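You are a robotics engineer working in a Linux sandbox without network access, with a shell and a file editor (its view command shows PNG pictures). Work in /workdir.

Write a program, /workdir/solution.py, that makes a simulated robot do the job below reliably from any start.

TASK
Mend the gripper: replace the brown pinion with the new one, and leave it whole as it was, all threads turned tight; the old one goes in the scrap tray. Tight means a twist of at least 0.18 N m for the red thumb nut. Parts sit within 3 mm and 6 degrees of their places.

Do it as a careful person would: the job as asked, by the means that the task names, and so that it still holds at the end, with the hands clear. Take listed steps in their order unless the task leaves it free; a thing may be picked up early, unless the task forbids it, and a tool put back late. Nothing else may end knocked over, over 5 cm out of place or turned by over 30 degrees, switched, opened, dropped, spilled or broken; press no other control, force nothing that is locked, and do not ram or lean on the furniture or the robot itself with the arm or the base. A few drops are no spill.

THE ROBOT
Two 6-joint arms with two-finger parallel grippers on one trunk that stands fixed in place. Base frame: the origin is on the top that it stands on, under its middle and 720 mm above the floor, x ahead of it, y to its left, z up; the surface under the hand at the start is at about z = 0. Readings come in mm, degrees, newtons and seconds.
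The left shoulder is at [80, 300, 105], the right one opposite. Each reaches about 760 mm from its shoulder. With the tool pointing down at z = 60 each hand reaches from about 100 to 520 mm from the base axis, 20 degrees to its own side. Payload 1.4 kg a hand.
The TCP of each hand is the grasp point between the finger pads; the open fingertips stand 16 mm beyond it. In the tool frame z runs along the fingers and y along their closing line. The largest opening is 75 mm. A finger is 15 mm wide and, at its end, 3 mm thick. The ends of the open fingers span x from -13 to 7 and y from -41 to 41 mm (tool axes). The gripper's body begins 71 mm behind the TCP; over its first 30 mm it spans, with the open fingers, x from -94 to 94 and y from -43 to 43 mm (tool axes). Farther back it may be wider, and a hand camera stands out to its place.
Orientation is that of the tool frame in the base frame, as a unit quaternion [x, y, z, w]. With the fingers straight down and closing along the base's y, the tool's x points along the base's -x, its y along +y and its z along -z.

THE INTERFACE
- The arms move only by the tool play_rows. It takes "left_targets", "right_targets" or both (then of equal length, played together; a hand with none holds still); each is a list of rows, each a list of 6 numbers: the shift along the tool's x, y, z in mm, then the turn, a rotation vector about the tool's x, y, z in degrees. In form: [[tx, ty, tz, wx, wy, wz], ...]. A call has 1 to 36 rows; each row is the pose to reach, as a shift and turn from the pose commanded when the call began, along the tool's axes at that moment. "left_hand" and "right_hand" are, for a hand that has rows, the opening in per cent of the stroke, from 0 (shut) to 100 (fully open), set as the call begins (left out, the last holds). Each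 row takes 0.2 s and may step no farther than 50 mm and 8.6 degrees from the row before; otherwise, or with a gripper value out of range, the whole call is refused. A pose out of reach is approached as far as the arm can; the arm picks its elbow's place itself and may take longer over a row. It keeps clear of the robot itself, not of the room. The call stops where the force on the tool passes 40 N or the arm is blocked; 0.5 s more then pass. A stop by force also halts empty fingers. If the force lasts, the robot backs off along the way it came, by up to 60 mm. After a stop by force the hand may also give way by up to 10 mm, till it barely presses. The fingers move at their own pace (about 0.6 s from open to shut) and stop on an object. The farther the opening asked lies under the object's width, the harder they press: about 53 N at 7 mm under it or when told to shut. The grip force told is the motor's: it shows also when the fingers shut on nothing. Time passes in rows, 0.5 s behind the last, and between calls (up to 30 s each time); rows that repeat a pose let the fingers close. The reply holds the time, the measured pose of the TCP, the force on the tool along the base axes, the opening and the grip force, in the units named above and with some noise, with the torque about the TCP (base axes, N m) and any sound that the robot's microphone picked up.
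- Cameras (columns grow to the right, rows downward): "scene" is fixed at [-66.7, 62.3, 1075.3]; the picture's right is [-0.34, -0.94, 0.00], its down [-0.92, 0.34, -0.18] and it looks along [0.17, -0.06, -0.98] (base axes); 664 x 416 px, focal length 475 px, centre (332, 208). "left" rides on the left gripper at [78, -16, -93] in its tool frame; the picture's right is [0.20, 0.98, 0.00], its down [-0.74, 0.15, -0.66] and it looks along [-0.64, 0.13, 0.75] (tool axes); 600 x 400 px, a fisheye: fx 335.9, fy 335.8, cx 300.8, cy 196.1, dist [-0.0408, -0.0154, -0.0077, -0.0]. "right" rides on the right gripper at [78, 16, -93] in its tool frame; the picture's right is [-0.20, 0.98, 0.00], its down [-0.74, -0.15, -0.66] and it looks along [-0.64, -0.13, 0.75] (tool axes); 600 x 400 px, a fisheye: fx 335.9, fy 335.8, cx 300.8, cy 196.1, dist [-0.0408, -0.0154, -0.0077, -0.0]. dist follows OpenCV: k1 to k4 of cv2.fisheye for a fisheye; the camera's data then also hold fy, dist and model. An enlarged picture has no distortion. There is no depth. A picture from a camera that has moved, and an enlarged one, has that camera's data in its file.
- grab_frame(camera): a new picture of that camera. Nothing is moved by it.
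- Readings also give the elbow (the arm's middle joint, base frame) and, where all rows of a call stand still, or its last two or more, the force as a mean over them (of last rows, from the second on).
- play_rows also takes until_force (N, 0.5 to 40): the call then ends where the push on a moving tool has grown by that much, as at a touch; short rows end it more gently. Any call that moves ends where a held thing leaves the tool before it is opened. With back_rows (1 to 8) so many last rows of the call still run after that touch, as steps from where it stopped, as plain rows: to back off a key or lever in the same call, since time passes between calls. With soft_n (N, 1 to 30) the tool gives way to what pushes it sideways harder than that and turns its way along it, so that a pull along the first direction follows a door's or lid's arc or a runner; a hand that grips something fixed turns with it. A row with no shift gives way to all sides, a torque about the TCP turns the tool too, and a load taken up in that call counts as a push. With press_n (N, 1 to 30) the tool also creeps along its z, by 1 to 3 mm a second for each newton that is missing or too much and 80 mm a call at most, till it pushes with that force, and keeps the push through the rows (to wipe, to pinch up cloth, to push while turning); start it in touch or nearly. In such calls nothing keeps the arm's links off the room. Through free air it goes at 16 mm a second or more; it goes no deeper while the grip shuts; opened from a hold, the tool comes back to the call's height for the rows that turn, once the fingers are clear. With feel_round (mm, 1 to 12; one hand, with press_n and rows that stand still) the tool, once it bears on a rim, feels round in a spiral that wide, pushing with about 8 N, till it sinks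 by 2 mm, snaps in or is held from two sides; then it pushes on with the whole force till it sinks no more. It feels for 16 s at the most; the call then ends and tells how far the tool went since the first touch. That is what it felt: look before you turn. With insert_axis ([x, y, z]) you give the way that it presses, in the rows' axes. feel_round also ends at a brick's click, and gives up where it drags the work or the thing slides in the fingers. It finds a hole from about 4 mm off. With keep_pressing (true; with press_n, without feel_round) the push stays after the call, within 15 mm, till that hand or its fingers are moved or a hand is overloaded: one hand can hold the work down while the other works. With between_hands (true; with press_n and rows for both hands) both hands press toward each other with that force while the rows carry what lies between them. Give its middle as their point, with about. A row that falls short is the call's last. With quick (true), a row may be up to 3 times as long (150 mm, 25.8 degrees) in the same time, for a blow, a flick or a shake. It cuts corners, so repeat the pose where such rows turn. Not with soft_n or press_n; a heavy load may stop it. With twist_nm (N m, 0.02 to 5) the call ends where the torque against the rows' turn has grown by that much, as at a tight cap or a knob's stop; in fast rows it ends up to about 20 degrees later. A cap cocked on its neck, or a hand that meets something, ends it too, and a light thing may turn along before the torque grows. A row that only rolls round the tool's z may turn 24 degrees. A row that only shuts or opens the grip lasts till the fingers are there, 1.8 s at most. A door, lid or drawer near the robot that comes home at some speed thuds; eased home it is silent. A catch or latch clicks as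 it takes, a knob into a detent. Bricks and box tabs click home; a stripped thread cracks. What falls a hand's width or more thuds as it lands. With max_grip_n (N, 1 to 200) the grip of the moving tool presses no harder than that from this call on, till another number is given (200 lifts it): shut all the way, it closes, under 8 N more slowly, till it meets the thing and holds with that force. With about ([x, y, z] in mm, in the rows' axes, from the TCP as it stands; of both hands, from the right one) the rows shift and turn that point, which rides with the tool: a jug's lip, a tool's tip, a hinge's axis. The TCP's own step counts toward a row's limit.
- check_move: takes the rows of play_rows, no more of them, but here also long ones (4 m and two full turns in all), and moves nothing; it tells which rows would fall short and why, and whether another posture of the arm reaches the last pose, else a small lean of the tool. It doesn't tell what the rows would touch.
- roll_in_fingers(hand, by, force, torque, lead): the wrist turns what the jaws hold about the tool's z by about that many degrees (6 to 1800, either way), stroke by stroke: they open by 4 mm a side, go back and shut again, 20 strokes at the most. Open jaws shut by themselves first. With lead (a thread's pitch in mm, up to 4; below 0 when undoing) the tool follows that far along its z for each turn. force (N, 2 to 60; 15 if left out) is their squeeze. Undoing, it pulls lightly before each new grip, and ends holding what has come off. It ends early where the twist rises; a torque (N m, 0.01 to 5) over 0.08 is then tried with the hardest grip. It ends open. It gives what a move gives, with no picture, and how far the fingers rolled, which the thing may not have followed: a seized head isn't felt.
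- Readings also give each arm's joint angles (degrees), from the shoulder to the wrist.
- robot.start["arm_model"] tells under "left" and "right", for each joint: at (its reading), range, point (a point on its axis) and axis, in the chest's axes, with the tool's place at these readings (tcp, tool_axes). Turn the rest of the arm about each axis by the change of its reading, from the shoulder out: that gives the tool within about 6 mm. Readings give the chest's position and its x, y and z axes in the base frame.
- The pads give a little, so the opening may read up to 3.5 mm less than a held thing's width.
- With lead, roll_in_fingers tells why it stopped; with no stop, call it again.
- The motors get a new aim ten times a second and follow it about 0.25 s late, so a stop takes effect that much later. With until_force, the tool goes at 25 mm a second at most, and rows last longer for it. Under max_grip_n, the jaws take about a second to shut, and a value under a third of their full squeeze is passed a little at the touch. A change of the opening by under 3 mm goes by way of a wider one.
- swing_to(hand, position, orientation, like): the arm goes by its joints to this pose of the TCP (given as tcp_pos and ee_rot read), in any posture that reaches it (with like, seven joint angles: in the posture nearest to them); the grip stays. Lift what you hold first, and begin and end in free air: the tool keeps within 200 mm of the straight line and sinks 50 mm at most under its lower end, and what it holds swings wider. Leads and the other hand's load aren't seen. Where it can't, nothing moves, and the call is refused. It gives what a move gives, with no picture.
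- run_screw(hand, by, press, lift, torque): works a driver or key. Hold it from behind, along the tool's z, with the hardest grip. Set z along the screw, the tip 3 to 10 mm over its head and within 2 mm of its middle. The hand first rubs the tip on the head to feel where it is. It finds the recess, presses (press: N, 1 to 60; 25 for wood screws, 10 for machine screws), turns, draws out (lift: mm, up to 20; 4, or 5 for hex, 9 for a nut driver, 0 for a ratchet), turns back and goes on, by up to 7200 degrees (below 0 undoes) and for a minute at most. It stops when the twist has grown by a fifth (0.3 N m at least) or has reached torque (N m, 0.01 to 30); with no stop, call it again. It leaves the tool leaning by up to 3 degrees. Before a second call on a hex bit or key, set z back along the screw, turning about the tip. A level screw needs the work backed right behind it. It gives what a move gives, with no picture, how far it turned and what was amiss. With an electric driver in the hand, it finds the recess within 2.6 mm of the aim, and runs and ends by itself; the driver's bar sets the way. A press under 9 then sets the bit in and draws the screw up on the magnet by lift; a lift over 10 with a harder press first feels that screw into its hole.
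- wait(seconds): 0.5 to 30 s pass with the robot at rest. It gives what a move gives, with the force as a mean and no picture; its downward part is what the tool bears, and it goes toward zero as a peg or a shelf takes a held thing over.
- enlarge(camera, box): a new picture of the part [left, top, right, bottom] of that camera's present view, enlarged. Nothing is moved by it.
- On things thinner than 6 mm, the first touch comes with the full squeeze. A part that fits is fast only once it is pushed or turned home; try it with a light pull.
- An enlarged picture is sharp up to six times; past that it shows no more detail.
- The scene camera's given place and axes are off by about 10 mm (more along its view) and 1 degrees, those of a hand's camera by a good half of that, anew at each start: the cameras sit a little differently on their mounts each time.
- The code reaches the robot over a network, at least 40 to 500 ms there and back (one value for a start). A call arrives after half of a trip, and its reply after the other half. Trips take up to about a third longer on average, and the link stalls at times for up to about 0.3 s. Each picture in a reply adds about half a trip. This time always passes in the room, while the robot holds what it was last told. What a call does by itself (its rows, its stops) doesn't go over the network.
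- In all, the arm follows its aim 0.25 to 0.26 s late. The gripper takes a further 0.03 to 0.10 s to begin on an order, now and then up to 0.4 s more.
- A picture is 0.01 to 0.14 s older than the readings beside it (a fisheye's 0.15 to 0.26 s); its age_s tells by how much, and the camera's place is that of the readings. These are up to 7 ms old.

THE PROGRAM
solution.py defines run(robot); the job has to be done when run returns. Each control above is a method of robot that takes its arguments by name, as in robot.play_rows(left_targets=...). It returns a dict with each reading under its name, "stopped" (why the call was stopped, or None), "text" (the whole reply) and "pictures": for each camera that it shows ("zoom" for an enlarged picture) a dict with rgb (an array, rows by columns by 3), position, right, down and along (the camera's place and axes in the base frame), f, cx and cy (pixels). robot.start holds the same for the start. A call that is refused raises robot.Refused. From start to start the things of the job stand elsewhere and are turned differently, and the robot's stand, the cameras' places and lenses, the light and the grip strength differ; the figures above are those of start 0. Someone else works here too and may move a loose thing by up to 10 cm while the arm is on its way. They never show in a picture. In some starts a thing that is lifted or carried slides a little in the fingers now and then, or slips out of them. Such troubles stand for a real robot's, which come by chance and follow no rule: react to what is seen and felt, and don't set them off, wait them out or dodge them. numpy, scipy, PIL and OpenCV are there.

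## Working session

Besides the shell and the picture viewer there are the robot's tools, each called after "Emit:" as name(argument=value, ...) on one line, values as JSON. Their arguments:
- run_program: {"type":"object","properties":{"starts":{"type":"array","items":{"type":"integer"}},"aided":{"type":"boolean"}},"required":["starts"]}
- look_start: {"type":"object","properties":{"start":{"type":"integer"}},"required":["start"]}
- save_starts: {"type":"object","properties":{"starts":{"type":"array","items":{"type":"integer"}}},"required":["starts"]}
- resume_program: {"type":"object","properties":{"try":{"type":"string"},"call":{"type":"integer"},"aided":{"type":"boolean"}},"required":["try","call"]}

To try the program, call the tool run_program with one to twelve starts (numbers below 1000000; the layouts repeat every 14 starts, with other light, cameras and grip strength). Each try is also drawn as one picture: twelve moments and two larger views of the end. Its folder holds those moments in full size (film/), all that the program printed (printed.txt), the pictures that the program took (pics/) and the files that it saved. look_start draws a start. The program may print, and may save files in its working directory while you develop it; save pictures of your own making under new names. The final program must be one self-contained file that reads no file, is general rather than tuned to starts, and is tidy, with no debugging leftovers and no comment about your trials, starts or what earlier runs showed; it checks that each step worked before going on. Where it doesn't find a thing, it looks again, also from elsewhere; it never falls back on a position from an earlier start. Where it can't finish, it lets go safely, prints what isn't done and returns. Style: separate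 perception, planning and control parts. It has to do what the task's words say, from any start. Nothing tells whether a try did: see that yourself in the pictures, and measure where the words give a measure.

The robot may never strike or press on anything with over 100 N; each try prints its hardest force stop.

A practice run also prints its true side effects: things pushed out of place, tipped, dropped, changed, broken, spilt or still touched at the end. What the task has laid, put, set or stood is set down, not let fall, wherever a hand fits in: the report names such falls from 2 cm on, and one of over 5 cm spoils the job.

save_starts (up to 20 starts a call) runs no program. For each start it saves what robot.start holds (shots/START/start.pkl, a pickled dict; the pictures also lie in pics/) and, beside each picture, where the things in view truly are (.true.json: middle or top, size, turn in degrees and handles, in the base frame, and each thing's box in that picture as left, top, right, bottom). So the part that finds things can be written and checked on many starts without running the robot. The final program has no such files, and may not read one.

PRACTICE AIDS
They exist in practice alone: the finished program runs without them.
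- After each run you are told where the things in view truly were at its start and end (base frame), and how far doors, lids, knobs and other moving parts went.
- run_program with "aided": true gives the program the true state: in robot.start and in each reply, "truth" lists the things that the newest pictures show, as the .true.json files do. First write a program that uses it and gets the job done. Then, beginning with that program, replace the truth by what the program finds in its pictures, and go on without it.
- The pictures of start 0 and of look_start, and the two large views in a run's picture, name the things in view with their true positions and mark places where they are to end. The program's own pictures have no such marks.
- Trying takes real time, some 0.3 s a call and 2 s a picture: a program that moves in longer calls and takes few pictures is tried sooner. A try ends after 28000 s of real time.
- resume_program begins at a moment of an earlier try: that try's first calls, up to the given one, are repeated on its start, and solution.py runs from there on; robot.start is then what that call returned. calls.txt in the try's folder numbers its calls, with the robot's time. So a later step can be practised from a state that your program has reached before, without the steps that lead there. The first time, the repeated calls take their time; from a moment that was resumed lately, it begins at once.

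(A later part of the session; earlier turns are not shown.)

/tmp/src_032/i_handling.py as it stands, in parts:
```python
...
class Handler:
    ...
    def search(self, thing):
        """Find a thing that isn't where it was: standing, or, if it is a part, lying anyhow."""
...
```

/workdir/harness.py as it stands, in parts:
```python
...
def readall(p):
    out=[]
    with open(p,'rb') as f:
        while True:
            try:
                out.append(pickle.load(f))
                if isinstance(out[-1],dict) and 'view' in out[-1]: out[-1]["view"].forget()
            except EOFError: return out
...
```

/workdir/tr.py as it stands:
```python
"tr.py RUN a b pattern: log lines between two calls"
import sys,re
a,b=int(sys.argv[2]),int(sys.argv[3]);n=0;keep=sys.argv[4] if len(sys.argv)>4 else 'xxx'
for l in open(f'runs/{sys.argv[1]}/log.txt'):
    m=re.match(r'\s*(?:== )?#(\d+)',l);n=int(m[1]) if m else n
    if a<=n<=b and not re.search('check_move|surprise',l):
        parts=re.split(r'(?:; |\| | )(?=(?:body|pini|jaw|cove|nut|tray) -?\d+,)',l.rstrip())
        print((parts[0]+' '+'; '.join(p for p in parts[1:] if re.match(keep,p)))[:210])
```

Emit:
run_program(starts=[110,112,54,56,101], aided=true)

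```text
start 110: the program ran to its end; ended at 302 s after 227 calls; force stops 0; side effects: none; picture: runs/033_start110/film.png
truly, at the start (base frame, mm): gripper body middle [179.0, 201.0, 31.0], turned -80.0 degrees; new pinion middle [119.0, 66.0, 5.0], turned 21.0 degrees; yellow jaw middle [188.0, 216.0, 52.0], turned -80.0 degrees; yellow jaw middle [171.0, 187.0, 52.0], turned 100.0 degrees; slotted cover middle [179.0, 201.0, 53.0], turned -80.0 degrees; red thumb nut middle [169.0, 258.0, 69.0], turned -80.0 degrees; red thumb nut middle [190.0, 144.0, 69.0], turned -80.0 degrees; brown pinion middle [179.0, 201.0, 33.0], turned -80.0 degrees; grip scrap top [238.0, 420.0, 4.0], turned -132.0 degrees; scrap tray middle [238.0, 420.0, 14.0], turned -132.0 degrees; leaflet middle [487.0, 369.0, 133.0], turned -104.0 degrees
truly, at the end (base frame, mm): gripper body middle [189.0, 174.0, 31.0], turned -98.0 degrees; new pinion middle [119.0, 66.0, 5.0], turned 21.0 degrees; yellow jaw middle [202.0, 185.0, 52.0], turned -98.0 degrees; yellow jaw middle [176.0, 164.0, 52.0], turned 83.0 degrees; slotted cover middle [189.0, 174.0, 53.0], turned -98.0 degrees; red thumb nut middle [196.0, 232.0, 69.0], turned -83.0 degrees; red thumb nut middle [181.0, 117.0, 69.0], turned -98.0 degrees; brown pinion middle [189.0, 174.0, 33.0], turned -98.0 degrees; grip scrap top [238.0, 420.0, 4.0], turned -132.0 degrees; scrap tray middle [238.0, 420.0, 14.0], turned -132.0 degrees; leaflet middle [487.0, 369.0, 133.0], turned -104.0 degrees

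start 112: the program ran to its end; ended at 323 s after 232 calls; force stops 0; side effects: none; picture: runs/033_start112/film.png
truly, at the start (base frame, mm): gripper body middle [198.0, -205.0, 31.0], turned -2.0 degrees; new pinion middle [49.0, -535.0, 5.0], turned 100.0 degrees; yellow jaw middle [186.0, -194.0, 52.0], turned -2.0 degrees; yellow jaw middle [210.0, -217.0, 52.0], turned 178.0 degrees; slotted cover middle [198.0, -205.0, 53.0], turned -2.0 degrees; red thumb nut middle [140.0, -203.0, 69.0], turned -2.0 degrees; red thumb nut middle [256.0, -208.0, 69.0], turned -2.0 degrees; brown pinion middle [198.0, -205.0, 33.0], turned -2.0 degrees; grip scrap top [112.0, 156.0, 4.0], turned -83.0 degrees; leaflet middle [486.0, -97.0, 133.0], turned -103.0 degrees; scrap tray middle [112.0, 156.0, 14.0], turned -83.0 degrees
truly, at the end (base frame, mm): gripper body middle [244.0, -232.0, 31.0], turned -44.0 degrees; new pinion middle [49.0, -535.0, 5.0], turned 100.0 degrees; yellow jaw middle [243.0, -216.0, 52.0], turned -44.0 degrees; yellow jaw middle [244.0, -248.0, 52.0], turned 136.0 degrees; slotted cover middle [244.0, -232.0, 53.0], turned -44.0 degrees; red thumb nut middle [202.0, -192.0, 69.0], turned -62.0 degrees; red thumb nut middle [285.0, -272.0, 69.0], turned -44.0 degrees; brown pinion middle [244.0, -232.0, 33.0], turned -46.0 degrees; grip scrap top [112.0, 156.0, 4.0], turned -83.0 degrees; leaflet middle [486.0, -97.0, 133.0], turned -103.0 degrees; scrap tray middle [112.0, 156.0, 14.0], turned -83.0 degrees

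start 54: the program ran to its end; ended at 365 s after 232 calls; force stops 0; side effects: none; picture: runs/033_start54/film.png
truly, at the start (base frame, mm): gripper body middle [179.0, 201.0, 31.0], turned -80.0 degrees; new pinion middle [119.0, 66.0, 5.0], turned 21.0 degrees; yellow jaw middle [188.0, 216.0, 52.0], turned -80.0 degrees; yellow jaw middle [171.0, 187.0, 52.0], turned 100.0 degrees; slotted cover middle [179.0, 201.0, 53.0], turned -80.0 degrees; red thumb nut middle [169.0, 258.0, 69.0], turned -80.0 degrees; red thumb nut middle [190.0, 144.0, 69.0], turned -80.0 degrees; brown pinion middle [179.0, 201.0, 33.0], turned -80.0 degrees; grip scrap top [238.0, 420.0, 4.0], turned -132.0 degrees; scrap tray middle [238.0, 420.0, 14.0], turned -132.0 degrees; leaflet middle [487.0, 369.0, 133.0], turned -104.0 degrees
truly, at the end (base frame, mm): gripper body middle [161.0, 170.0, 31.0], turned -135.0 degrees; new pinion middle [119.0, 66.0, 5.0], turned 21.0 degrees; yellow jaw middle [178.0, 171.0, 52.0], turned -135.0 degrees; yellow jaw middle [145.0, 169.0, 52.0], turned 45.0 degrees; slotted cover middle [161.0, 170.0, 53.0], turned -135.0 degrees; red thumb nut middle [202.0, 211.0, 69.0], turned -120.0 degrees; red thumb nut middle [121.0, 129.0, 69.0], turned -135.0 degrees; brown pinion middle [162.0, 170.0, 33.0], turned -136.0 degrees; grip scrap top [238.0, 420.0, 4.0], turned -132.0 degrees; scrap tray middle [238.0, 420.0, 14.0], turned -132.0 degrees; leaflet middle [487.0, 369.0, 133.0], turned -104.0 degrees

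start 56: the program crashed; ended at 248 s after 200 calls; force stops 0; side effects: grip nut is still touched; picture: runs/033_start56/film.png
truly, at the start (base frame, mm): gripper body middle [198.0, -205.0, 31.0], turned -2.0 degrees; new pinion middle [49.0, -535.0, 5.0], turned 100.0 degrees; yellow jaw middle [186.0, -194.0, 52.0], turned -2.0 degrees; yellow jaw middle [210.0, -217.0, 52.0], turned 178.0 degrees; slotted cover middle [198.0, -205.0, 53.0], turned -2.0 degrees; red thumb nut middle [140.0, -203.0, 69.0], turned -2.0 degrees; red thumb nut middle [256.0, -208.0, 69.0], turned -2.0 degrees; brown pinion middle [198.0, -205.0, 33.0], turned -2.0 degrees; grip scrap top [112.0, 156.0, 4.0], turned -83.0 degrees; leaflet middle [486.0, -97.0, 133.0], turned -103.0 degrees; scrap tray middle [112.0, 156.0, 14.0], turned -83.0 degrees
truly, at the end (base frame, mm): gripper body middle [226.0, -166.0, 31.0], turned 33.0 degrees; new pinion middle [49.0, -535.0, 5.0], turned 100.0 degrees; yellow jaw middle [210.0, -163.0, 52.0], turned 33.0 degrees; yellow jaw middle [242.0, -169.0, 52.0], turned -147.0 degrees; slotted cover middle [226.0, -166.0, 53.0], turned 33.0 degrees; red thumb nut middle [177.0, -197.0, 69.0], turned -6.0 degrees; red thumb nut middle [275.0, -135.0, 69.0], turned 33.0 degrees; brown pinion middle [226.0, -166.0, 33.0], turned 32.0 degrees; grip scrap top [112.0, 156.0, 4.0], turned -83.0 degrees; leaflet middle [486.0, -97.0, 133.0], turned -103.0 degrees; scrap tray middle [112.0, 156.0, 14.0], turned -83.0 degrees
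Traceback (most recent call last):
  File "solution.py", line 13, in run
    s.take_hold(hd,60,look=True);note('HEADING',hd-arm.chain.bearing(s.axis),yaw_of(site.body.pose))
    ~~~~~~~~~~~^^^^^^^^^^^^^^^^^
  File "/workdir/src/j_screwing.py", line 89, in take_hold
    raise Setback("the fingers missed the nut")
f_arm.Setback: the fingers missed the nut

start 101: the program ran to its end; ended at 324 s after 209 calls; force stops 0; side effects: none; picture: runs/033_start101/film.png
truly, at the start (base frame, mm): gripper body middle [231.0, -352.0, 31.0], turned -56.0 degrees; new pinion middle [43.0, -434.0, 5.0], turned -107.0 degrees; yellow jaw middle [233.0, -336.0, 52.0], turned -56.0 degrees; yellow jaw middle [228.0, -369.0, 52.0], turned 124.0 degrees; slotted cover middle [231.0, -352.0, 53.0], turned -56.0 degrees; red thumb nut middle [198.0, -304.0, 69.0], turned -56.0 degrees; red thumb nut middle [263.0, -400.0, 69.0], turned -56.0 degrees; brown pinion middle [231.0, -352.0, 33.0], turned -56.0 degrees; grip scrap top [294.0, -127.0, 4.0], turned 102.0 degrees; leaflet middle [535.0, -217.0, 133.0], turned -89.0 degrees; scrap tray middle [294.0, -127.0, 14.0], turned 102.0 degrees
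truly, at the end (base frame, mm): gripper body middle [240.0, -377.0, 31.0], turned -78.0 degrees; new pinion middle [43.0, -434.0, 5.0], turned -107.0 degrees; yellow jaw middle [249.0, -362.0, 52.0], turned -78.0 degrees; yellow jaw middle [232.0, -391.0, 52.0], turned 102.0 degrees; slotted cover middle [240.0, -377.0, 53.0], turned -78.0 degrees; red thumb nut middle [228.0, -321.0, 69.0], turned -61.0 degrees; red thumb nut middle [253.0, -434.0, 69.0], turned -78.0 degrees; brown pinion middle [241.0, -377.0, 33.0], turned -78.0 degrees; scrap tray middle [294.0, -127.0, 14.0], turned 102.0 degrees; leaflet middle [535.0, -217.0, 133.0], turned -89.0 degrees
```

```bash
cd /workdir; cat > t38.py <<'E'
import re,sys
for r in sys.argv[1:]:
    print('---',r);line='';near=None
    for l in open(f'runs/{r}/log.txt'):
        if l.startswith(('radius','   sweep','   shift')): print(l.strip()[:110])
        if l.startswith(('HEADING','LOOSEN')): print(line);line=l.split()[0][0]+(' %.0f: '%float(l.split()[1]) if l[0]=='H' else ': ')
        m=re.match(r'\s+press (-?\d+) twist (-?[\d.]+) j6 lead (-?[\d.]+) \[(.*?)\]',l)
        if m:
            b=re.search(r'body (-?\d+),(-?\d+),\d+ y(-?\d+)',l);ns=re.findall(r'nut (-?\d+),(-?\d+),(\d+) y(-?\d+)',l)
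            if not b: continue
            rel=max(((int(n[3])-int(b[3])+180)%360-180 for n in ns),key=abs)
            line+='%.2f/%d/%s '%(float(m[2]),rel,b[3])
        m=re.match(r'\s+TRACK (\w+) (\S+)',l)
        if m: line+='[%s%.0f] '%('' if m[1]=='True' else 'X',(float(m[2])+90)%180-90)
    print(line)
E
python t38.py 033_start110 033_start112 033_start54 033_start56 033_start101
```

```text
--- 033_start110
shift 16 [ 1.73  0.66 -6.41 -0.21 -1.17  0.24] [ -2.3   2.  -10.1] body 199,187,37 y-80 t1; nut 189,244,75 y-8
sweep -147.9947737981059 100.00522620189409 bearing -25
radius 144.81284880770028

H 125: 0.15/-1/-80 0.17/-5/-80 [-80] 0.15/-9/-80 0.20/-12/-80 0.27/-15/-80 [-80] 0.31/-18/-80 0.34/-21/-80 0.36/-24/-80 [-81] 0.38/-26/-81 0.44/-29/-81 0.49/-32/-81 [-82] 0.56/-34/-81 0.55/-36/-81 0.60/-38/-81 [-82] 
L: -0.47/-30/-81 -0.26/-17/-81 -0.19/-4/-81 -0.19/3/-81 
H 59: 0.07/1/-81 0.09/-3/-81 [-82] 0.15/-6/-81 0.15/-9/-81 0.17/-12/-81 [-82] 0.21/-16/-81 0.27/-19/-81 0.36/-22/-81 [-82] 0.37/-25/-81 0.37/-28/-81 0.47/-31/-81 [-82] 0.53/-33/-82 0.60/-36/-82 0.65/-39/-82 [-82] 
L: -0.53/-32/-82 -0.35/-19/-82 -0.21/-6/-82 -0.24/1/-82 
H -6: 0.10/-2/-82 0.09/-5/-82 [-82] 0.14/-9/-82 0.20/-12/-82 0.22/-15/-82 [-82] 0.27/-18/-82 0.31/-21/-82 0.37/-25/-82 [-82] 0.42/-28/-82 0.46/-31/-82 0.58/-34/-82 [-82] 0.58/-37/-82 0.41/-37/-86 0.46/-38/-89 [-90] 
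L: -0.50/-30/-89 -0.34/-17/-89 -0.21/-3/-89 -0.21/3/-89 
H -71: 0.04/1/-89 0.10/-3/-89 [-90] 0.12/-6/-89 0.16/-9/-89 0.18/-12/-89 [-90] 0.24/-15/-89 0.26/-18/-89 0.30/-21/-89 [-90] 0.24/-22/-89 0.17/-22/-89 0.29/-23/-89 [-90] 0.30/-24/-91 0.32/-26/-93 0.12/-26/-98 [82] 
L: -0.30/-16/-98 -0.17/-3/-98 -0.17/9/-98 -0.18/15/-98 
--- 033_start112
shift 16 [-0.43  1.14 -6.35  0.56 -0.43  0.28] [-2.5 -2.3 -9.8] body 216,-196,36 y-3; nut 158,-194,75 y-3; nut
sweep -77.37672294298679 170.6232770570132 bearing 48
radius 147.4528753177201

H 123: 0.12/-3/-2 0.08/-6/-2 [-2] 0.14/-8/-2 0.18/-12/-2 0.19/-15/-2 [-2] 0.24/-17/-3 0.27/-20/-3 0.29/-22/-3 [-2] 0.23/-22/-3 0.25/-22/-3 0.23/-23/-3 [-2] 0.27/-23/-3 0.38/-26/-3 0.34/-28/-3 [-3] 
L: -0.35/-21/-3 -0.24/-9/-3 -0.16/4/-3 -0.13/11/-3 
H 57: 0.08/9/-3 0.05/5/-3 [-2] 0.08/2/-3 0.09/-2/-3 0.11/-5/-3 [-2] 0.14/-9/-3 0.15/-12/-3 0.27/-15/-3 [-2] 0.23/-18/-3 0.25/-21/-3 0.31/-24/-3 [-3] 0.37/-27/-3 0.39/-30/-3 0.49/-33/-3 [-3] 
L: -0.28/-34/-3 -0.53/-30/-3 -0.33/-18/-2 -0.28/-12/-2 
H -9: 0.16/-13/-2 0.22/-16/-2 [-2] 0.33/-19/-2 0.27/-22/-2 0.36/-25/-2 [-2] 0.34/-29/-2 0.44/-31/-2 0.57/-34/-2 [-3] 0.47/-37/-3 0.34/-37/-6 0.35/-38/-9 [-9] 0.37/-38/-12 0.45/-38/-14 0.55/-39/-14 [-14] 
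L: -0.37/-39/-14 -0.41/-39/-14 -0.13/-38/0 -0.09/-38/6 
H -74: 0.13/-38/4 0.08/-38/0 [0] 0.18/-39/-2 0.02/-39/-7 0.04/-38/-11 [-11] -0.04/-38/-15 -0.02/-39/-18 -0.02/-38/-22 [-22] 0.01/-39/-26 -0.01/-39/-29 -0.01/-39/-33 [-33] 0.08/-38/-37 0.02/-39/-40 -0.05/-39/-44 [-44] 
L: -0.35/-38/-44 -0.51/-37/-44 -0.42/-25/-44 -0.38/-18/-44 
--- 033_start54
shift 16 [ 2.58  0.54 -5.61 -0.02 -1.35  0.26] [-3.4  1.4 -9.8] body 205,191,36 y-80 t1; nut 196,249,74 y-80 t
sweep -148.8000208749627 99.19997912503729 bearing -23
radius 148.9005836577528

H 122: 0.10/-2/-80 0.12/-6/-80 [-81] 0.18/-8/-80 0.31/-12/-80 0.22/-14/-80 [-81] 0.25/-18/-80 0.31/-21/-80 0.34/-24/-80 [-81] 0.38/-27/-80 0.45/-29/-81 0.46/-30/-82 [-82] 0.39/-33/-83 0.51/-34/-83 0.43/-35/-85 [-86] 
L: -0.43/-26/-85 -0.28/-13/-85 -0.18/-1/-85 -0.17/6/-85 
H 57: 0.08/4/-85 0.09/0/-85 [-86] 0.10/-3/-85 0.12/-6/-85 0.14/-9/-85 [-86] 0.19/-13/-85 0.25/-16/-85 0.23/-19/-85 [-86] 0.31/-22/-85 0.38/-25/-85 0.44/-28/-85 [-86] 0.48/-31/-85 0.48/-34/-85 0.61/-37/-85 [-86] 
L: -0.51/-31/-85 -0.40/-18/-85 -0.20/-5/-85 -0.23/1/-85 
H -9: 0.09/-1/-85 0.11/-4/-85 [-86] 0.16/-8/-85 0.16/-11/-85 0.23/-15/-85 [-86] 0.25/-17/-85 0.28/-21/-85 0.34/-24/-85 [-86] 0.37/-26/-86 0.43/-29/-86 0.51/-31/-87 [-88] 0.40/-33/-89 0.55/-36/-89 0.29/-37/-93 [86] 
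L: -0.18/-36/-94 -0.43/-35/-91 -0.47/-30/-85 -0.40/-24/-85 
H -72: 0.17/-24/-87 0.23/-24/-90 [90] 0.06/-24/-95 0.17/-24/-98 0.27/-26/-99 [80] 0.21/-26/-103 0.04/-26/-108 0.05/-26/-112 [67] 0.04/-26/-116 0.07/-26/-119 0.04/-26/-123 [56] 0.02/-26/-127 0.03/-26/-131 0.05/-26/-134 [45] 
L: -0.28/-16/-135 -0.21/-3/-135 -0.14/8/-135 -0.18/15/-135 
--- 033_start56
shift 16 [-1.28  2.   -6.04  0.68 -0.01  0.05] [-1.8 -3.9 -9.7] body 211,-197,36 y-3 t1; nut 153,-194,74 y-3 t
sweep -76.46824853727306 171.53175146272696 bearing 49
radius 146.6597776208067

H 122: 0.12/-2/-2 0.13/-5/-3 [-2] 0.14/-8/-3 0.17/-11/-3 0.26/-14/-3 [-2] 0.25/-17/-3 0.27/-20/-3 0.31/-21/-3 [-2] 0.36/-23/-3 0.11/-24/-3 -0.01/-24/-3 [-2] 0.23/-24/-3 0.44/-25/-3 0.44/-27/-3 [-2] 
L: -0.34/-19/-3 -0.28/-7/-3 -0.15/6/-3 -0.12/13/-3 
H 56: 0.10/10/-3 0.08/7/-3 [-2] 0.08/3/-3 0.11/0/-3 0.13/-3/-3 [-2] 0.11/-7/-3 0.10/-10/-3 0.16/-14/-3 [-2] 0.17/-16/-3 0.24/-20/-3 0.31/-22/-3 [-2] 0.34/-26/-3 0.41/-29/-3 0.42/-32/-3 [-2] 
L: -0.23/-31/-3 -0.51/-30/-3 -0.36/-17/-3 -0.24/-10/-3 
H -10: 0.10/-12/-3 0.15/-15/-3 [-2] 0.23/-18/-3 0.25/-21/-3 0.34/-24/-3 [-2] 0.41/-27/-3 0.43/-30/-3 0.50/-34/-3 [-3] 0.51/-37/-3 0.58/-39/-3 0.53/-41/-4 [-3] 0.55/-41/-5 0.46/-41/-5 0.39/-42/-5 [-4] 
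L: -0.35/-39/2 -0.18/-39/15 -0.23/-39/26 -0.20/-39/32 
--- 033_start101
shift 16 [-0.12  1.65 -5.59  0.42 -0.3   0.12] [-3.5  1.  -9.9] body 247,-355,35 y-56 t1; nut 214,-306,73 y-56
sweep -125.68905227851415 122.31094772148585 bearing -4
radius 148.71992896852797

H 126: 0.13/-2/-56 0.09/-5/-56 [-57] 0.17/-9/-56 0.16/-12/-56 0.20/-15/-56 [-57] 0.27/-18/-56 0.37/-22/-56 0.38/-24/-56 [-57] 0.52/-27/-56 0.47/-30/-56 0.51/-31/-57 [-57] 0.54/-34/-57 0.58/-35/-57 0.52/-36/-57 [-58] 
L: -0.46/-29/-56 -0.37/-17/-55 -0.25/-4/-55 -0.21/2/-55 
H 60: 0.09/0/-55 0.12/-3/-55 [-56] 0.13/-7/-55 0.17/-10/-55 0.17/-13/-55 [-56] 0.25/-17/-55 0.28/-20/-55 0.30/-23/-55 [-56] 0.42/-26/-55 0.47/-28/-56 0.48/-31/-56 [-57] 0.46/-33/-57 0.58/-36/-58 0.65/-39/-58 [-58] 
L: -0.49/-36/-55 -0.47/-24/-55 -0.33/-11/-55 -0.17/-4/-55 
H -5: 0.12/-6/-55 0.16/-10/-55 [-55] 0.27/-13/-55 0.25/-16/-55 0.33/-19/-55 [-55] 0.31/-22/-55 0.39/-25/-55 0.42/-29/-55 [-56] 0.47/-31/-55 0.48/-33/-57 0.47/-35/-59 [-59] 0.39/-36/-62 0.32/-37/-65 0.41/-37/-68 [-68] 
L: -0.51/-33/-64 -0.40/-20/-64 -0.27/-7/-64 -0.23/-2/-63 
H -69: 0.10/-4/-63 0.15/-7/-63 [-64] 0.15/-10/-63 0.19/-13/-63 0.23/-16/-63 [-64] 0.34/-19/-63 0.34/-22/-63 0.25/-23/-64 [-64] 0.18/-23/-64 0.21/-24/-65 0.26/-24/-68 [-69] 0.10/-24/-72 0.23/-24/-75 0.21/-24/-78 [-79] 
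L: -0.27/-14/-78 -0.14/-1/-78 -0.17/11/-78 -0.16/17/-78 
```

```bash
cd /workdir && awk '/HEADING/{n++} n==4' runs/033_start54/log.txt | grep "press -" | sed 's/ body.*//' | cut -c1-150; echo; awk '/HEADING/{n++} n==1' runs/033_start56/log.txt | grep "press -" | sed 's/ body.*//' | cut -c1-150; grep -h "^   #" runs/033_start54/log.txt | grep -v check_move | cut -c1-250 | sort -k2 | awk '{$1="";print}' | uniq -c | sort -rn | head -5
```

```text
   press -4 twist 0.17 j6 lead -1.48 [ 2.3  5.  25.5] [0.66, 0.41, 0.22] [ 0.4   3.31  2.09  1.13 -0.47]
   press -7 twist 0.23 j6 lead -1.83 [ 3.2  6.9 24.6] [0.04, 0.41, 0.28] [-0.33  4.7   2.49  1.38 -0.49]
   press -10 twist 0.06 j6 lead -0.55 [ 3.9  4.2 25.5] [0.71, 0.35, 0.11] [-0.92  6.39  2.55  2.   -0.08]
   press -14 twist 0.17 j6 lead -1.07 [ 4.5  4.4 25.7] [0.57, 0.53, 0.22] [-1.35  7.51  3.13  2.3  -0.06]
   press -18 twist 0.27 j6 lead -2.03 [ 4.4  5.1 24.3] [0.42, 0.46, 0.32] [-1.46  8.27  3.14  2.36  0.02]
   press -21 twist 0.21 j6 lead -1.36 [ 3.4  2.3 25. ] [0.56, 0.21, 0.26] [-1.35  9.5   3.38  2.54 -0.13]
   press -24 twist 0.04 j6 lead -0.54 [ 4.6  2.5 23.7] [0.77, 0.32, 0.09] [-1.12 11.69  3.3   2.79  0.14]
   press -28 twist 0.05 j6 lead -0.30 [ 1.8  2.  23.2] [0.77, 0.19, 0.1] [-1.28 13.22  3.1   3.23  0.3 ]
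   press -32 twist 0.04 j6 lead -0.30 [ 4.6  2.5 23.7] [0.78, 0.18, 0.09] [-0.07 13.92  4.69  3.38 -0.02]
   press -35 twist 0.07 j6 lead -0.73 [ 4.7  1.4 23.4] [0.78, 0.16, 0.12] [ 0.43 14.91  4.64  3.76  0.24]
   press -38 twist 0.04 j6 lead -0.23 [ 3.8 -0.4 22.7] [0.77, 0.08, 0.09] [ 0.82 16.69  4.56  4.19  0.14]
   press -42 twist 0.02 j6 lead 0.25 [ 3.5 -1.3 23.2] [0.72, -0.05, 0.07] [ 2.62 17.06  4.97  4.75 -0.12]
   press -46 twist 0.03 j6 lead 0.00 [ 3.2 -1.1 23.2] [0.69, -0.1, 0.08] [ 3.25 18.11  4.73  4.97  0.01]
   press -49 twist 0.05 j6 lead -0.59 [ 4.2 -1.4 23.3] [0.73, -0.08, 0.1] [ 4.06 19.29  4.89  5.26  0.17]

   press -4 twist 0.12 j6 lead 1.33 [-5.7 -1.2 21. ] [-0.17, 0.05, 0.15] [-0.51  0.21  1.89  0.4  -0.19]
   press -7 twist 0.13 j6 lead 1.08 [-3.  -2.8 20.9] [-0.11, 0.3, 0.16] [-0.51  0.24  1.93  0.39 -0.15]
   press -10 twist 0.14 j6 lead 1.30 [-4.7 -0.7 21.2] [-0.19, 0.07, 0.17] [-0.7   0.35  1.98  0.34 -0.02]
   press -14 twist 0.17 j6 lead 1.48 [-5.8 -2.3 22.6] [-0.07, 0.14, 0.2] [-0.78  0.25  2.16  0.62 -0.19]
   press -18 twist 0.26 j6 lead 1.50 [-5.1 -2.1 22.5] [-0.18, 0.29, 0.29] [-0.75  0.17  2.21  0.59 -0.15]
   press -21 twist 0.25 j6 lead 1.32 [-5.8 -1.1 22. ] [-0.02, 0.24, 0.28] [-0.86  0.06  2.31  0.71 -0.11]
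   press -24 twist 0.27 j6 lead 1.82 [-7.6 -0.6 22. ] [-0.12, 0.29, 0.3] [-0.73  0.01  2.44  0.77 -0.12]
   press -28 twist 0.31 j6 lead 1.96 [-8.2 -0.5 21.8] [-0.21, 0.2, 0.34] [-0.71 -0.04  2.55  0.84 -0.03]
   press -32 twist 0.36 j6 lead 1.52 [-5.7 -1.6 20. ] [-0.02, 0.27, 0.39] [-0.92 -0.27  2.56  0.95  0.15]
   press -35 twist 0.11 j6 lead 0.47 [-6.3  0.  19. ] [-0.1, 0.25, 0.14] [-1.45  0.12  2.69  0.84  0.34]
   press -38 twist -0.01 j6 lead -0.54 [-6.4  2.3 22. ] [-0.16, 0.32, 0.02] [-2.07  0.77  2.97  1.08  0.61]
   press -42 twist 0.23 j6 lead 0.63 [-6.6 -1.1 21.9] [0.01, 0.27, 0.26] [-2.02  0.84  3.28  0.98  0.64]
   press -46 twist 0.44 j6 lead 1.74 [-4.9 -0.3 22. ] [-0.02, 0.28, 0.47] [-2.26  1.18  3.54  1.18  0.53]
   press -49 twist 0.44 j6 lead 2.44 [-8.8  0.1 21. ] [-0.06, 0.24, 0.47] [-2.13  1.4   3.63  0.93  0.47]
```

```bash
cd /workdir && cat > t39.py <<'E'
from harness import *
c=[x for x in readall('runs/033_start54/calls.pkl')]
for n,k,a,r in c:
    if k=='play_rows' and 200<=n<=222: print(n,np.array(r['left_joint angles']),np.array(r['left_tcp_pos']),np.array(r['left_force']),np.array(a['left_targets'][-1]))
print(c[210][3]['text'])
E
python t39.py
```

```text
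200 [ 40.  -22.2   0.  129.7  72.   90.2 -61.2] [202.3 231.6  92.8] [ 2.3  5.  25.5] [ 1.71 -3.15  0.8   0.53  0.2   3.7 ]
201 [ 40.4 -22.5   0.  129.9  72.   90.  -64.1] [203.1 230.2  92.3] [ 3.2  6.9 24.6] [ 0.16 -1.52  0.1   0.41  0.01  3.56]
203 [ 40.9 -23.6   0.  130.5  71.8  89.7 -68.4] [203.7 228.5  92.3] [ 3.9  4.2 25.5] [-0.26 -6.99  0.83  1.7  -0.34  3.17]
204 [ 41.1 -24.    0.  130.8  71.7  89.4 -71.2] [204.1 227.4  91.7] [ 4.5  4.4 25.7] [ 0.17 -1.58  0.15  0.42  0.01  3.55]
205 [ 41.4 -24.4   0.  131.1  71.8  89.4 -73.6] [204.2 226.5  91.8] [ 4.4  5.1 24.3] [ 0.15 -1.63  0.14  0.43  0.01  3.54]
207 [ 41.8 -24.9   0.  131.4  72.1  89.1 -77.3] [204.3 225.3  91.5] [ 3.4  2.3 25. ] [ -0.04 -11.13   1.29   2.56  -0.37   2.78]
208 [ 42.5 -25.8   0.  131.8  72.2  89.  -81.6] [204.  223.   91.5] [ 4.6  2.5 23.7] [ 0.15 -1.7   0.22  0.44  0.    3.53]
209 [ 42.6 -26.5   0.  132.1  72.3  88.6 -85.3] [204.2 221.6  91.7] [ 1.8  2.  23.2] [ 0.11 -1.75  0.22  0.44 -0.    3.53]
211 [ 42.8 -26.9   0.  132.7  72.5  88.3 -88.5] [203.  220.8  90.1] [ 4.6  2.5 23.7] [ -1.38 -13.09   1.7    2.92  -0.77   2.49]
212 [ 42.9 -27.8   0.  133.1  72.6  88.  -91.7] [202.5 219.8  90.1] [ 4.7  1.4 23.4] [ 0.29 -1.81  0.27  0.43 -0.02  3.43]
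213 [ 42.7 -28.3   0.  133.4  73.   87.5 -95.9] [202.5 218.5  90.2] [ 3.8 -0.4 22.7] [ 0.23 -1.87  0.27  0.43 -0.03  3.42]
215 [ 42.3 -29.1   0.  133.7  73.5  86.9 -99.8] [200.7 218.3  89.6] [ 3.5 -1.3 23.2] [ -2.44 -12.48   1.84   2.72  -0.92   2.49]
216 [  42.4  -29.7    0.   134.    73.8   86.7 -103.4] [199.8 217.   89.9] [ 3.2 -1.1 23.2] [-0.12 -1.89  0.42  0.47 -0.05  3.51]
217 [  42.4  -30.4    0.   134.4   74.1   86.4 -106.7] [199.1 215.7  89.6] [ 4.2 -1.4 23.3] [-0.22 -1.92  0.42  0.47 -0.07  3.5 ]
219 [  42.1  -30.8    0.   133.8   73.7   87.  -107.3] [203.8 214.7  94.2] [-0.3 -2.8  4.3] [ 32.29  25.39 -41.15  -6.46  13.58   1.48]
220 [  42.3  -30.8    0.   133.8   73.7   87.1 -107.3] [204.  214.3  94.4] [ 0.4 -0.2 -1.4] [ 3.01  3.63 -4.45 -1.07  0.93  0.1 ]
222 [  48.4  -26.6    0.   132.7   74.2   91.3 -101.7] [202.  210.7  91.3] [-1.   2.4 -2.8] [-2.32  3.81  1.41  4.42  3.3   0.23]
time: 332.9
left_tcp_pos: [203.0, 220.8, 90.1]
left_ee_rot: [0.911, 0.412, -0.008, 0.02]
left_force: [4.6, 2.5, 23.7]
left_ft_torque: [0.78, 0.18, 0.09]
left_gripper_width: 24.3
left_gripper_force: 57.4
left_joint angles: [42.8, -26.9, 0.0, 132.7, 72.5, 88.3, -88.5]
left_elbow: [-13.1, 368.0, 339.8]
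right_tcp_pos: [238.8, -513.2, 356.7]
right_ee_rot: [0.913, 0.19, 0.267, 0.243]
right_force: [-0.2, -1.0, 0.6]
right_ft_torque: [0.05, -0.01, 0.02]
right_gripper_width: 75.0
right_gripper_force: 0.0
right_joint angles: [-74.8, -15.0, 0.0, 78.2, 83.7, 62.0, 90.2]
right_elbow: [47.0, -253.0, 360.1]
left joints allow a turn about the tool's z of: [20.0, -220.0]
chest position: [-0.1, -0.1, 105.1]
chest axes: [[1.0, 0.0, 0.0001], [0.0, 1.0, 0.0002], [-0.0001, -0.0002, 1.0]]
```

```bash
cd /workdir && cat > t40.py <<'E'
from harness import *
import glob,collections
from scipy.spatial.transform import Rotation as R
out=collections.defaultdict(list)
for run in sorted(glob.glob('runs/030*'))+sorted(glob.glob('runs/027*'))[:6]:
    c=[x for x in readall(run+'/calls.pkl')]
    for i in range(1,len(c)-2):
        n,k,a,r=c[i]
        if k!='play_rows' or 'quick' in a: continue
        side='left' if 'left_targets' in a else 'right'
        p=c[i-1]
        if p[1]!='play_rows' or side+'_targets' not in p[2]: continue
        rows=np.array(a[side+'_targets']);pr=np.array(p[2][side+'_targets'])
        if r[side+'_gripper_force']>15 and (p[2].get(side+'_hand')==0 or (np.abs(pr).max()<1e-6 and c[i-2][2].get(side+'_hand')==0)) and side+'_hand' not in a:
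            dz=r[side+'_tcp_pos'][2]-p[3][side+'_tcp_pos'][2]
            if len(rows)==5 and c[i+1][1]=='enlarge':
                z=R.from_quat(p[3][side+'_ee_rot']).as_matrix()[2,2]
                out['pick'].append((8-12*z-dz,np.hypot(r[side+'_tcp_pos'][0]-60,abs(r[side+'_tcp_pos'][1])-300),r[side+'_gripper_width']))
            elif 1<dz<7 and len(rows)==4 or len(rows)==3:
                j=i
                while c[j+1][1]=='play_rows' and j<i+8: j+=1
                if j-i>=2 and c[j+1][1]=='enlarge' and r[side+'_gripper_width']>5 and abs(r[side+'_gripper_width']-24.5)>3:
                    out['pull'].append((5*(j-i+1)-(c[j][3][side+'_tcp_pos'][2]-p[3][side+'_tcp_pos'][2]),j-i+1,r[side+'_gripper_width']))
for k,v in out.items():
    v=np.array(v);print(k,len(v),np.percentile(v[:,0],(0,5,50,95,100)));print(v[np.argsort(-v[:,0])[:6]])
E
python t40.py; grep -n "fresh" src/*.py | grep -v def
```

```text
pull 72 [-1.   -0.35  1.1   2.45  4.8 ]
[[ 4.8  7.  45.6]
 [ 4.1  7.  45.6]
 [ 3.3  7.  45.6]
 [ 2.5  7.  45.5]
 [ 2.4  3.  33.1]
 [ 2.4  5.  13.9]]
pick 134 [-1.01  0.18  1.88  4.26  7.18]
[[  7.18 146.4   33.1 ]
 [  7.   315.38  45.6 ]
 [  6.19 322.12  45.6 ]
 [  4.78 304.48  13.9 ]
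 [  4.7  337.21  14.1 ]
 [  4.59 310.05  33.1 ]]
src/h_looking.py:146:        if fresh:
src/h_looking.py:175:        if fresh:
src/i_handling.py:354:        if not self.eye.measure_held(part, fresh=False):
```

```bash
cd /workdir && python tr.py 030_start54 92 247 body | grep "press\|stroke" | sed 's/\[.*\]//' | cut -c1-90 | head -32
```

```text
   press 15 twist -0.18 j6 lead 2.52  body 179,201,31 y-80
   press 30 twist -0.12 j6 lead 2.41  body 179,201,31 y-80
   press 45 twist -0.10 j6 lead 2.34  body 179,201,31 y-80
   stroke 45 rise 0.25  w 24.9 tw -0.13 t 206.9 body 179,201,31 y-80
   stroke 90 rise 0.50  w 23.4 tw -0.09 t 215.1 body 179,201,31 y-79
   stroke 90 rise 0.75  w 23.4 tw -0.12 t 225.5 body 181,203,31 y-76
   stroke 90 rise 1.00  w 23.4 tw -0.12 t 234.2 body 181,203,31 y-76
   stroke 90 rise 1.25  w 23.4 tw -0.09 t 244.0 body 181,203,31 y-76
   stroke 90 rise 1.50  w 23.7 tw -0.14 t 254.1 body 182,203,31 y-76
   stroke 90 rise 1.75  w 23.7 tw -0.17 t 262.8 body 182,204,31 y-76
   stroke 90 rise 2.00  w 23.4 tw -0.11 t 272.6 body 182,204,31 y-75
   stroke 90 rise 2.25  w 23.7 tw -0.09 t 282.8 body 183,205,31 y-74
   stroke 90 rise 2.50  w 23.4 tw -0.12 t 291.5 body 183,205,31 y-74
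   stroke 90 rise 2.75  w 23.4 tw -0.09 t 300.1 body 184,206,31 y-72
   stroke 90 rise 3.00  w 23.4 tw -0.16 t 310.2 body 184,207,31 y-71
   stroke 90 rise 3.25  w 23.7 tw -0.14 t 319.1 body 186,208,31 y-69
   stroke 90 rise 3.50  w 23.4 tw -0.11 t 329.0 body 186,208,31 y-69
   stroke 90 rise 3.75  w 23.4 tw -0.14 t 340.3 body 187,210,31 y-67
   stroke 90 rise 4.00  w 23.4 tw -0.13 t 348.7 body 187,211,31 y-65
   stroke 90 rise 4.25  w 23.4 tw -0.09 t 358.7 body 188,211,31 y-65
   stroke 90 rise 4.50  w 23.7 tw -0.13 t 368.5 body 188,212,31 y-64
   stroke 90 rise 4.75  w 23.7 tw -0.11 t 377.0 body 188,212,31 y-63
   stroke 90 rise 5.00  w 23.4 tw -0.06 t 385.5 body 188,213,31 y-63
   stroke 90 rise 5.25  w 23.7 tw -0.16 t 395.6 body 189,213,31 y-62
   stroke 90 rise 5.50  w 23.4 tw -0.08 t 404.3 body 189,214,31 y-61
   stroke 90 rise 5.75  w 23.4 tw -0.11 t 415.3 body 189,214,31 y-61
   stroke 90 rise 6.00  w 23.4 tw -0.13 t 426.6 body 189,215,31 y-60
   stroke 90 rise 6.00  w 23.4 tw -0.10 t 435.2 body 189,215,31 y-59
```

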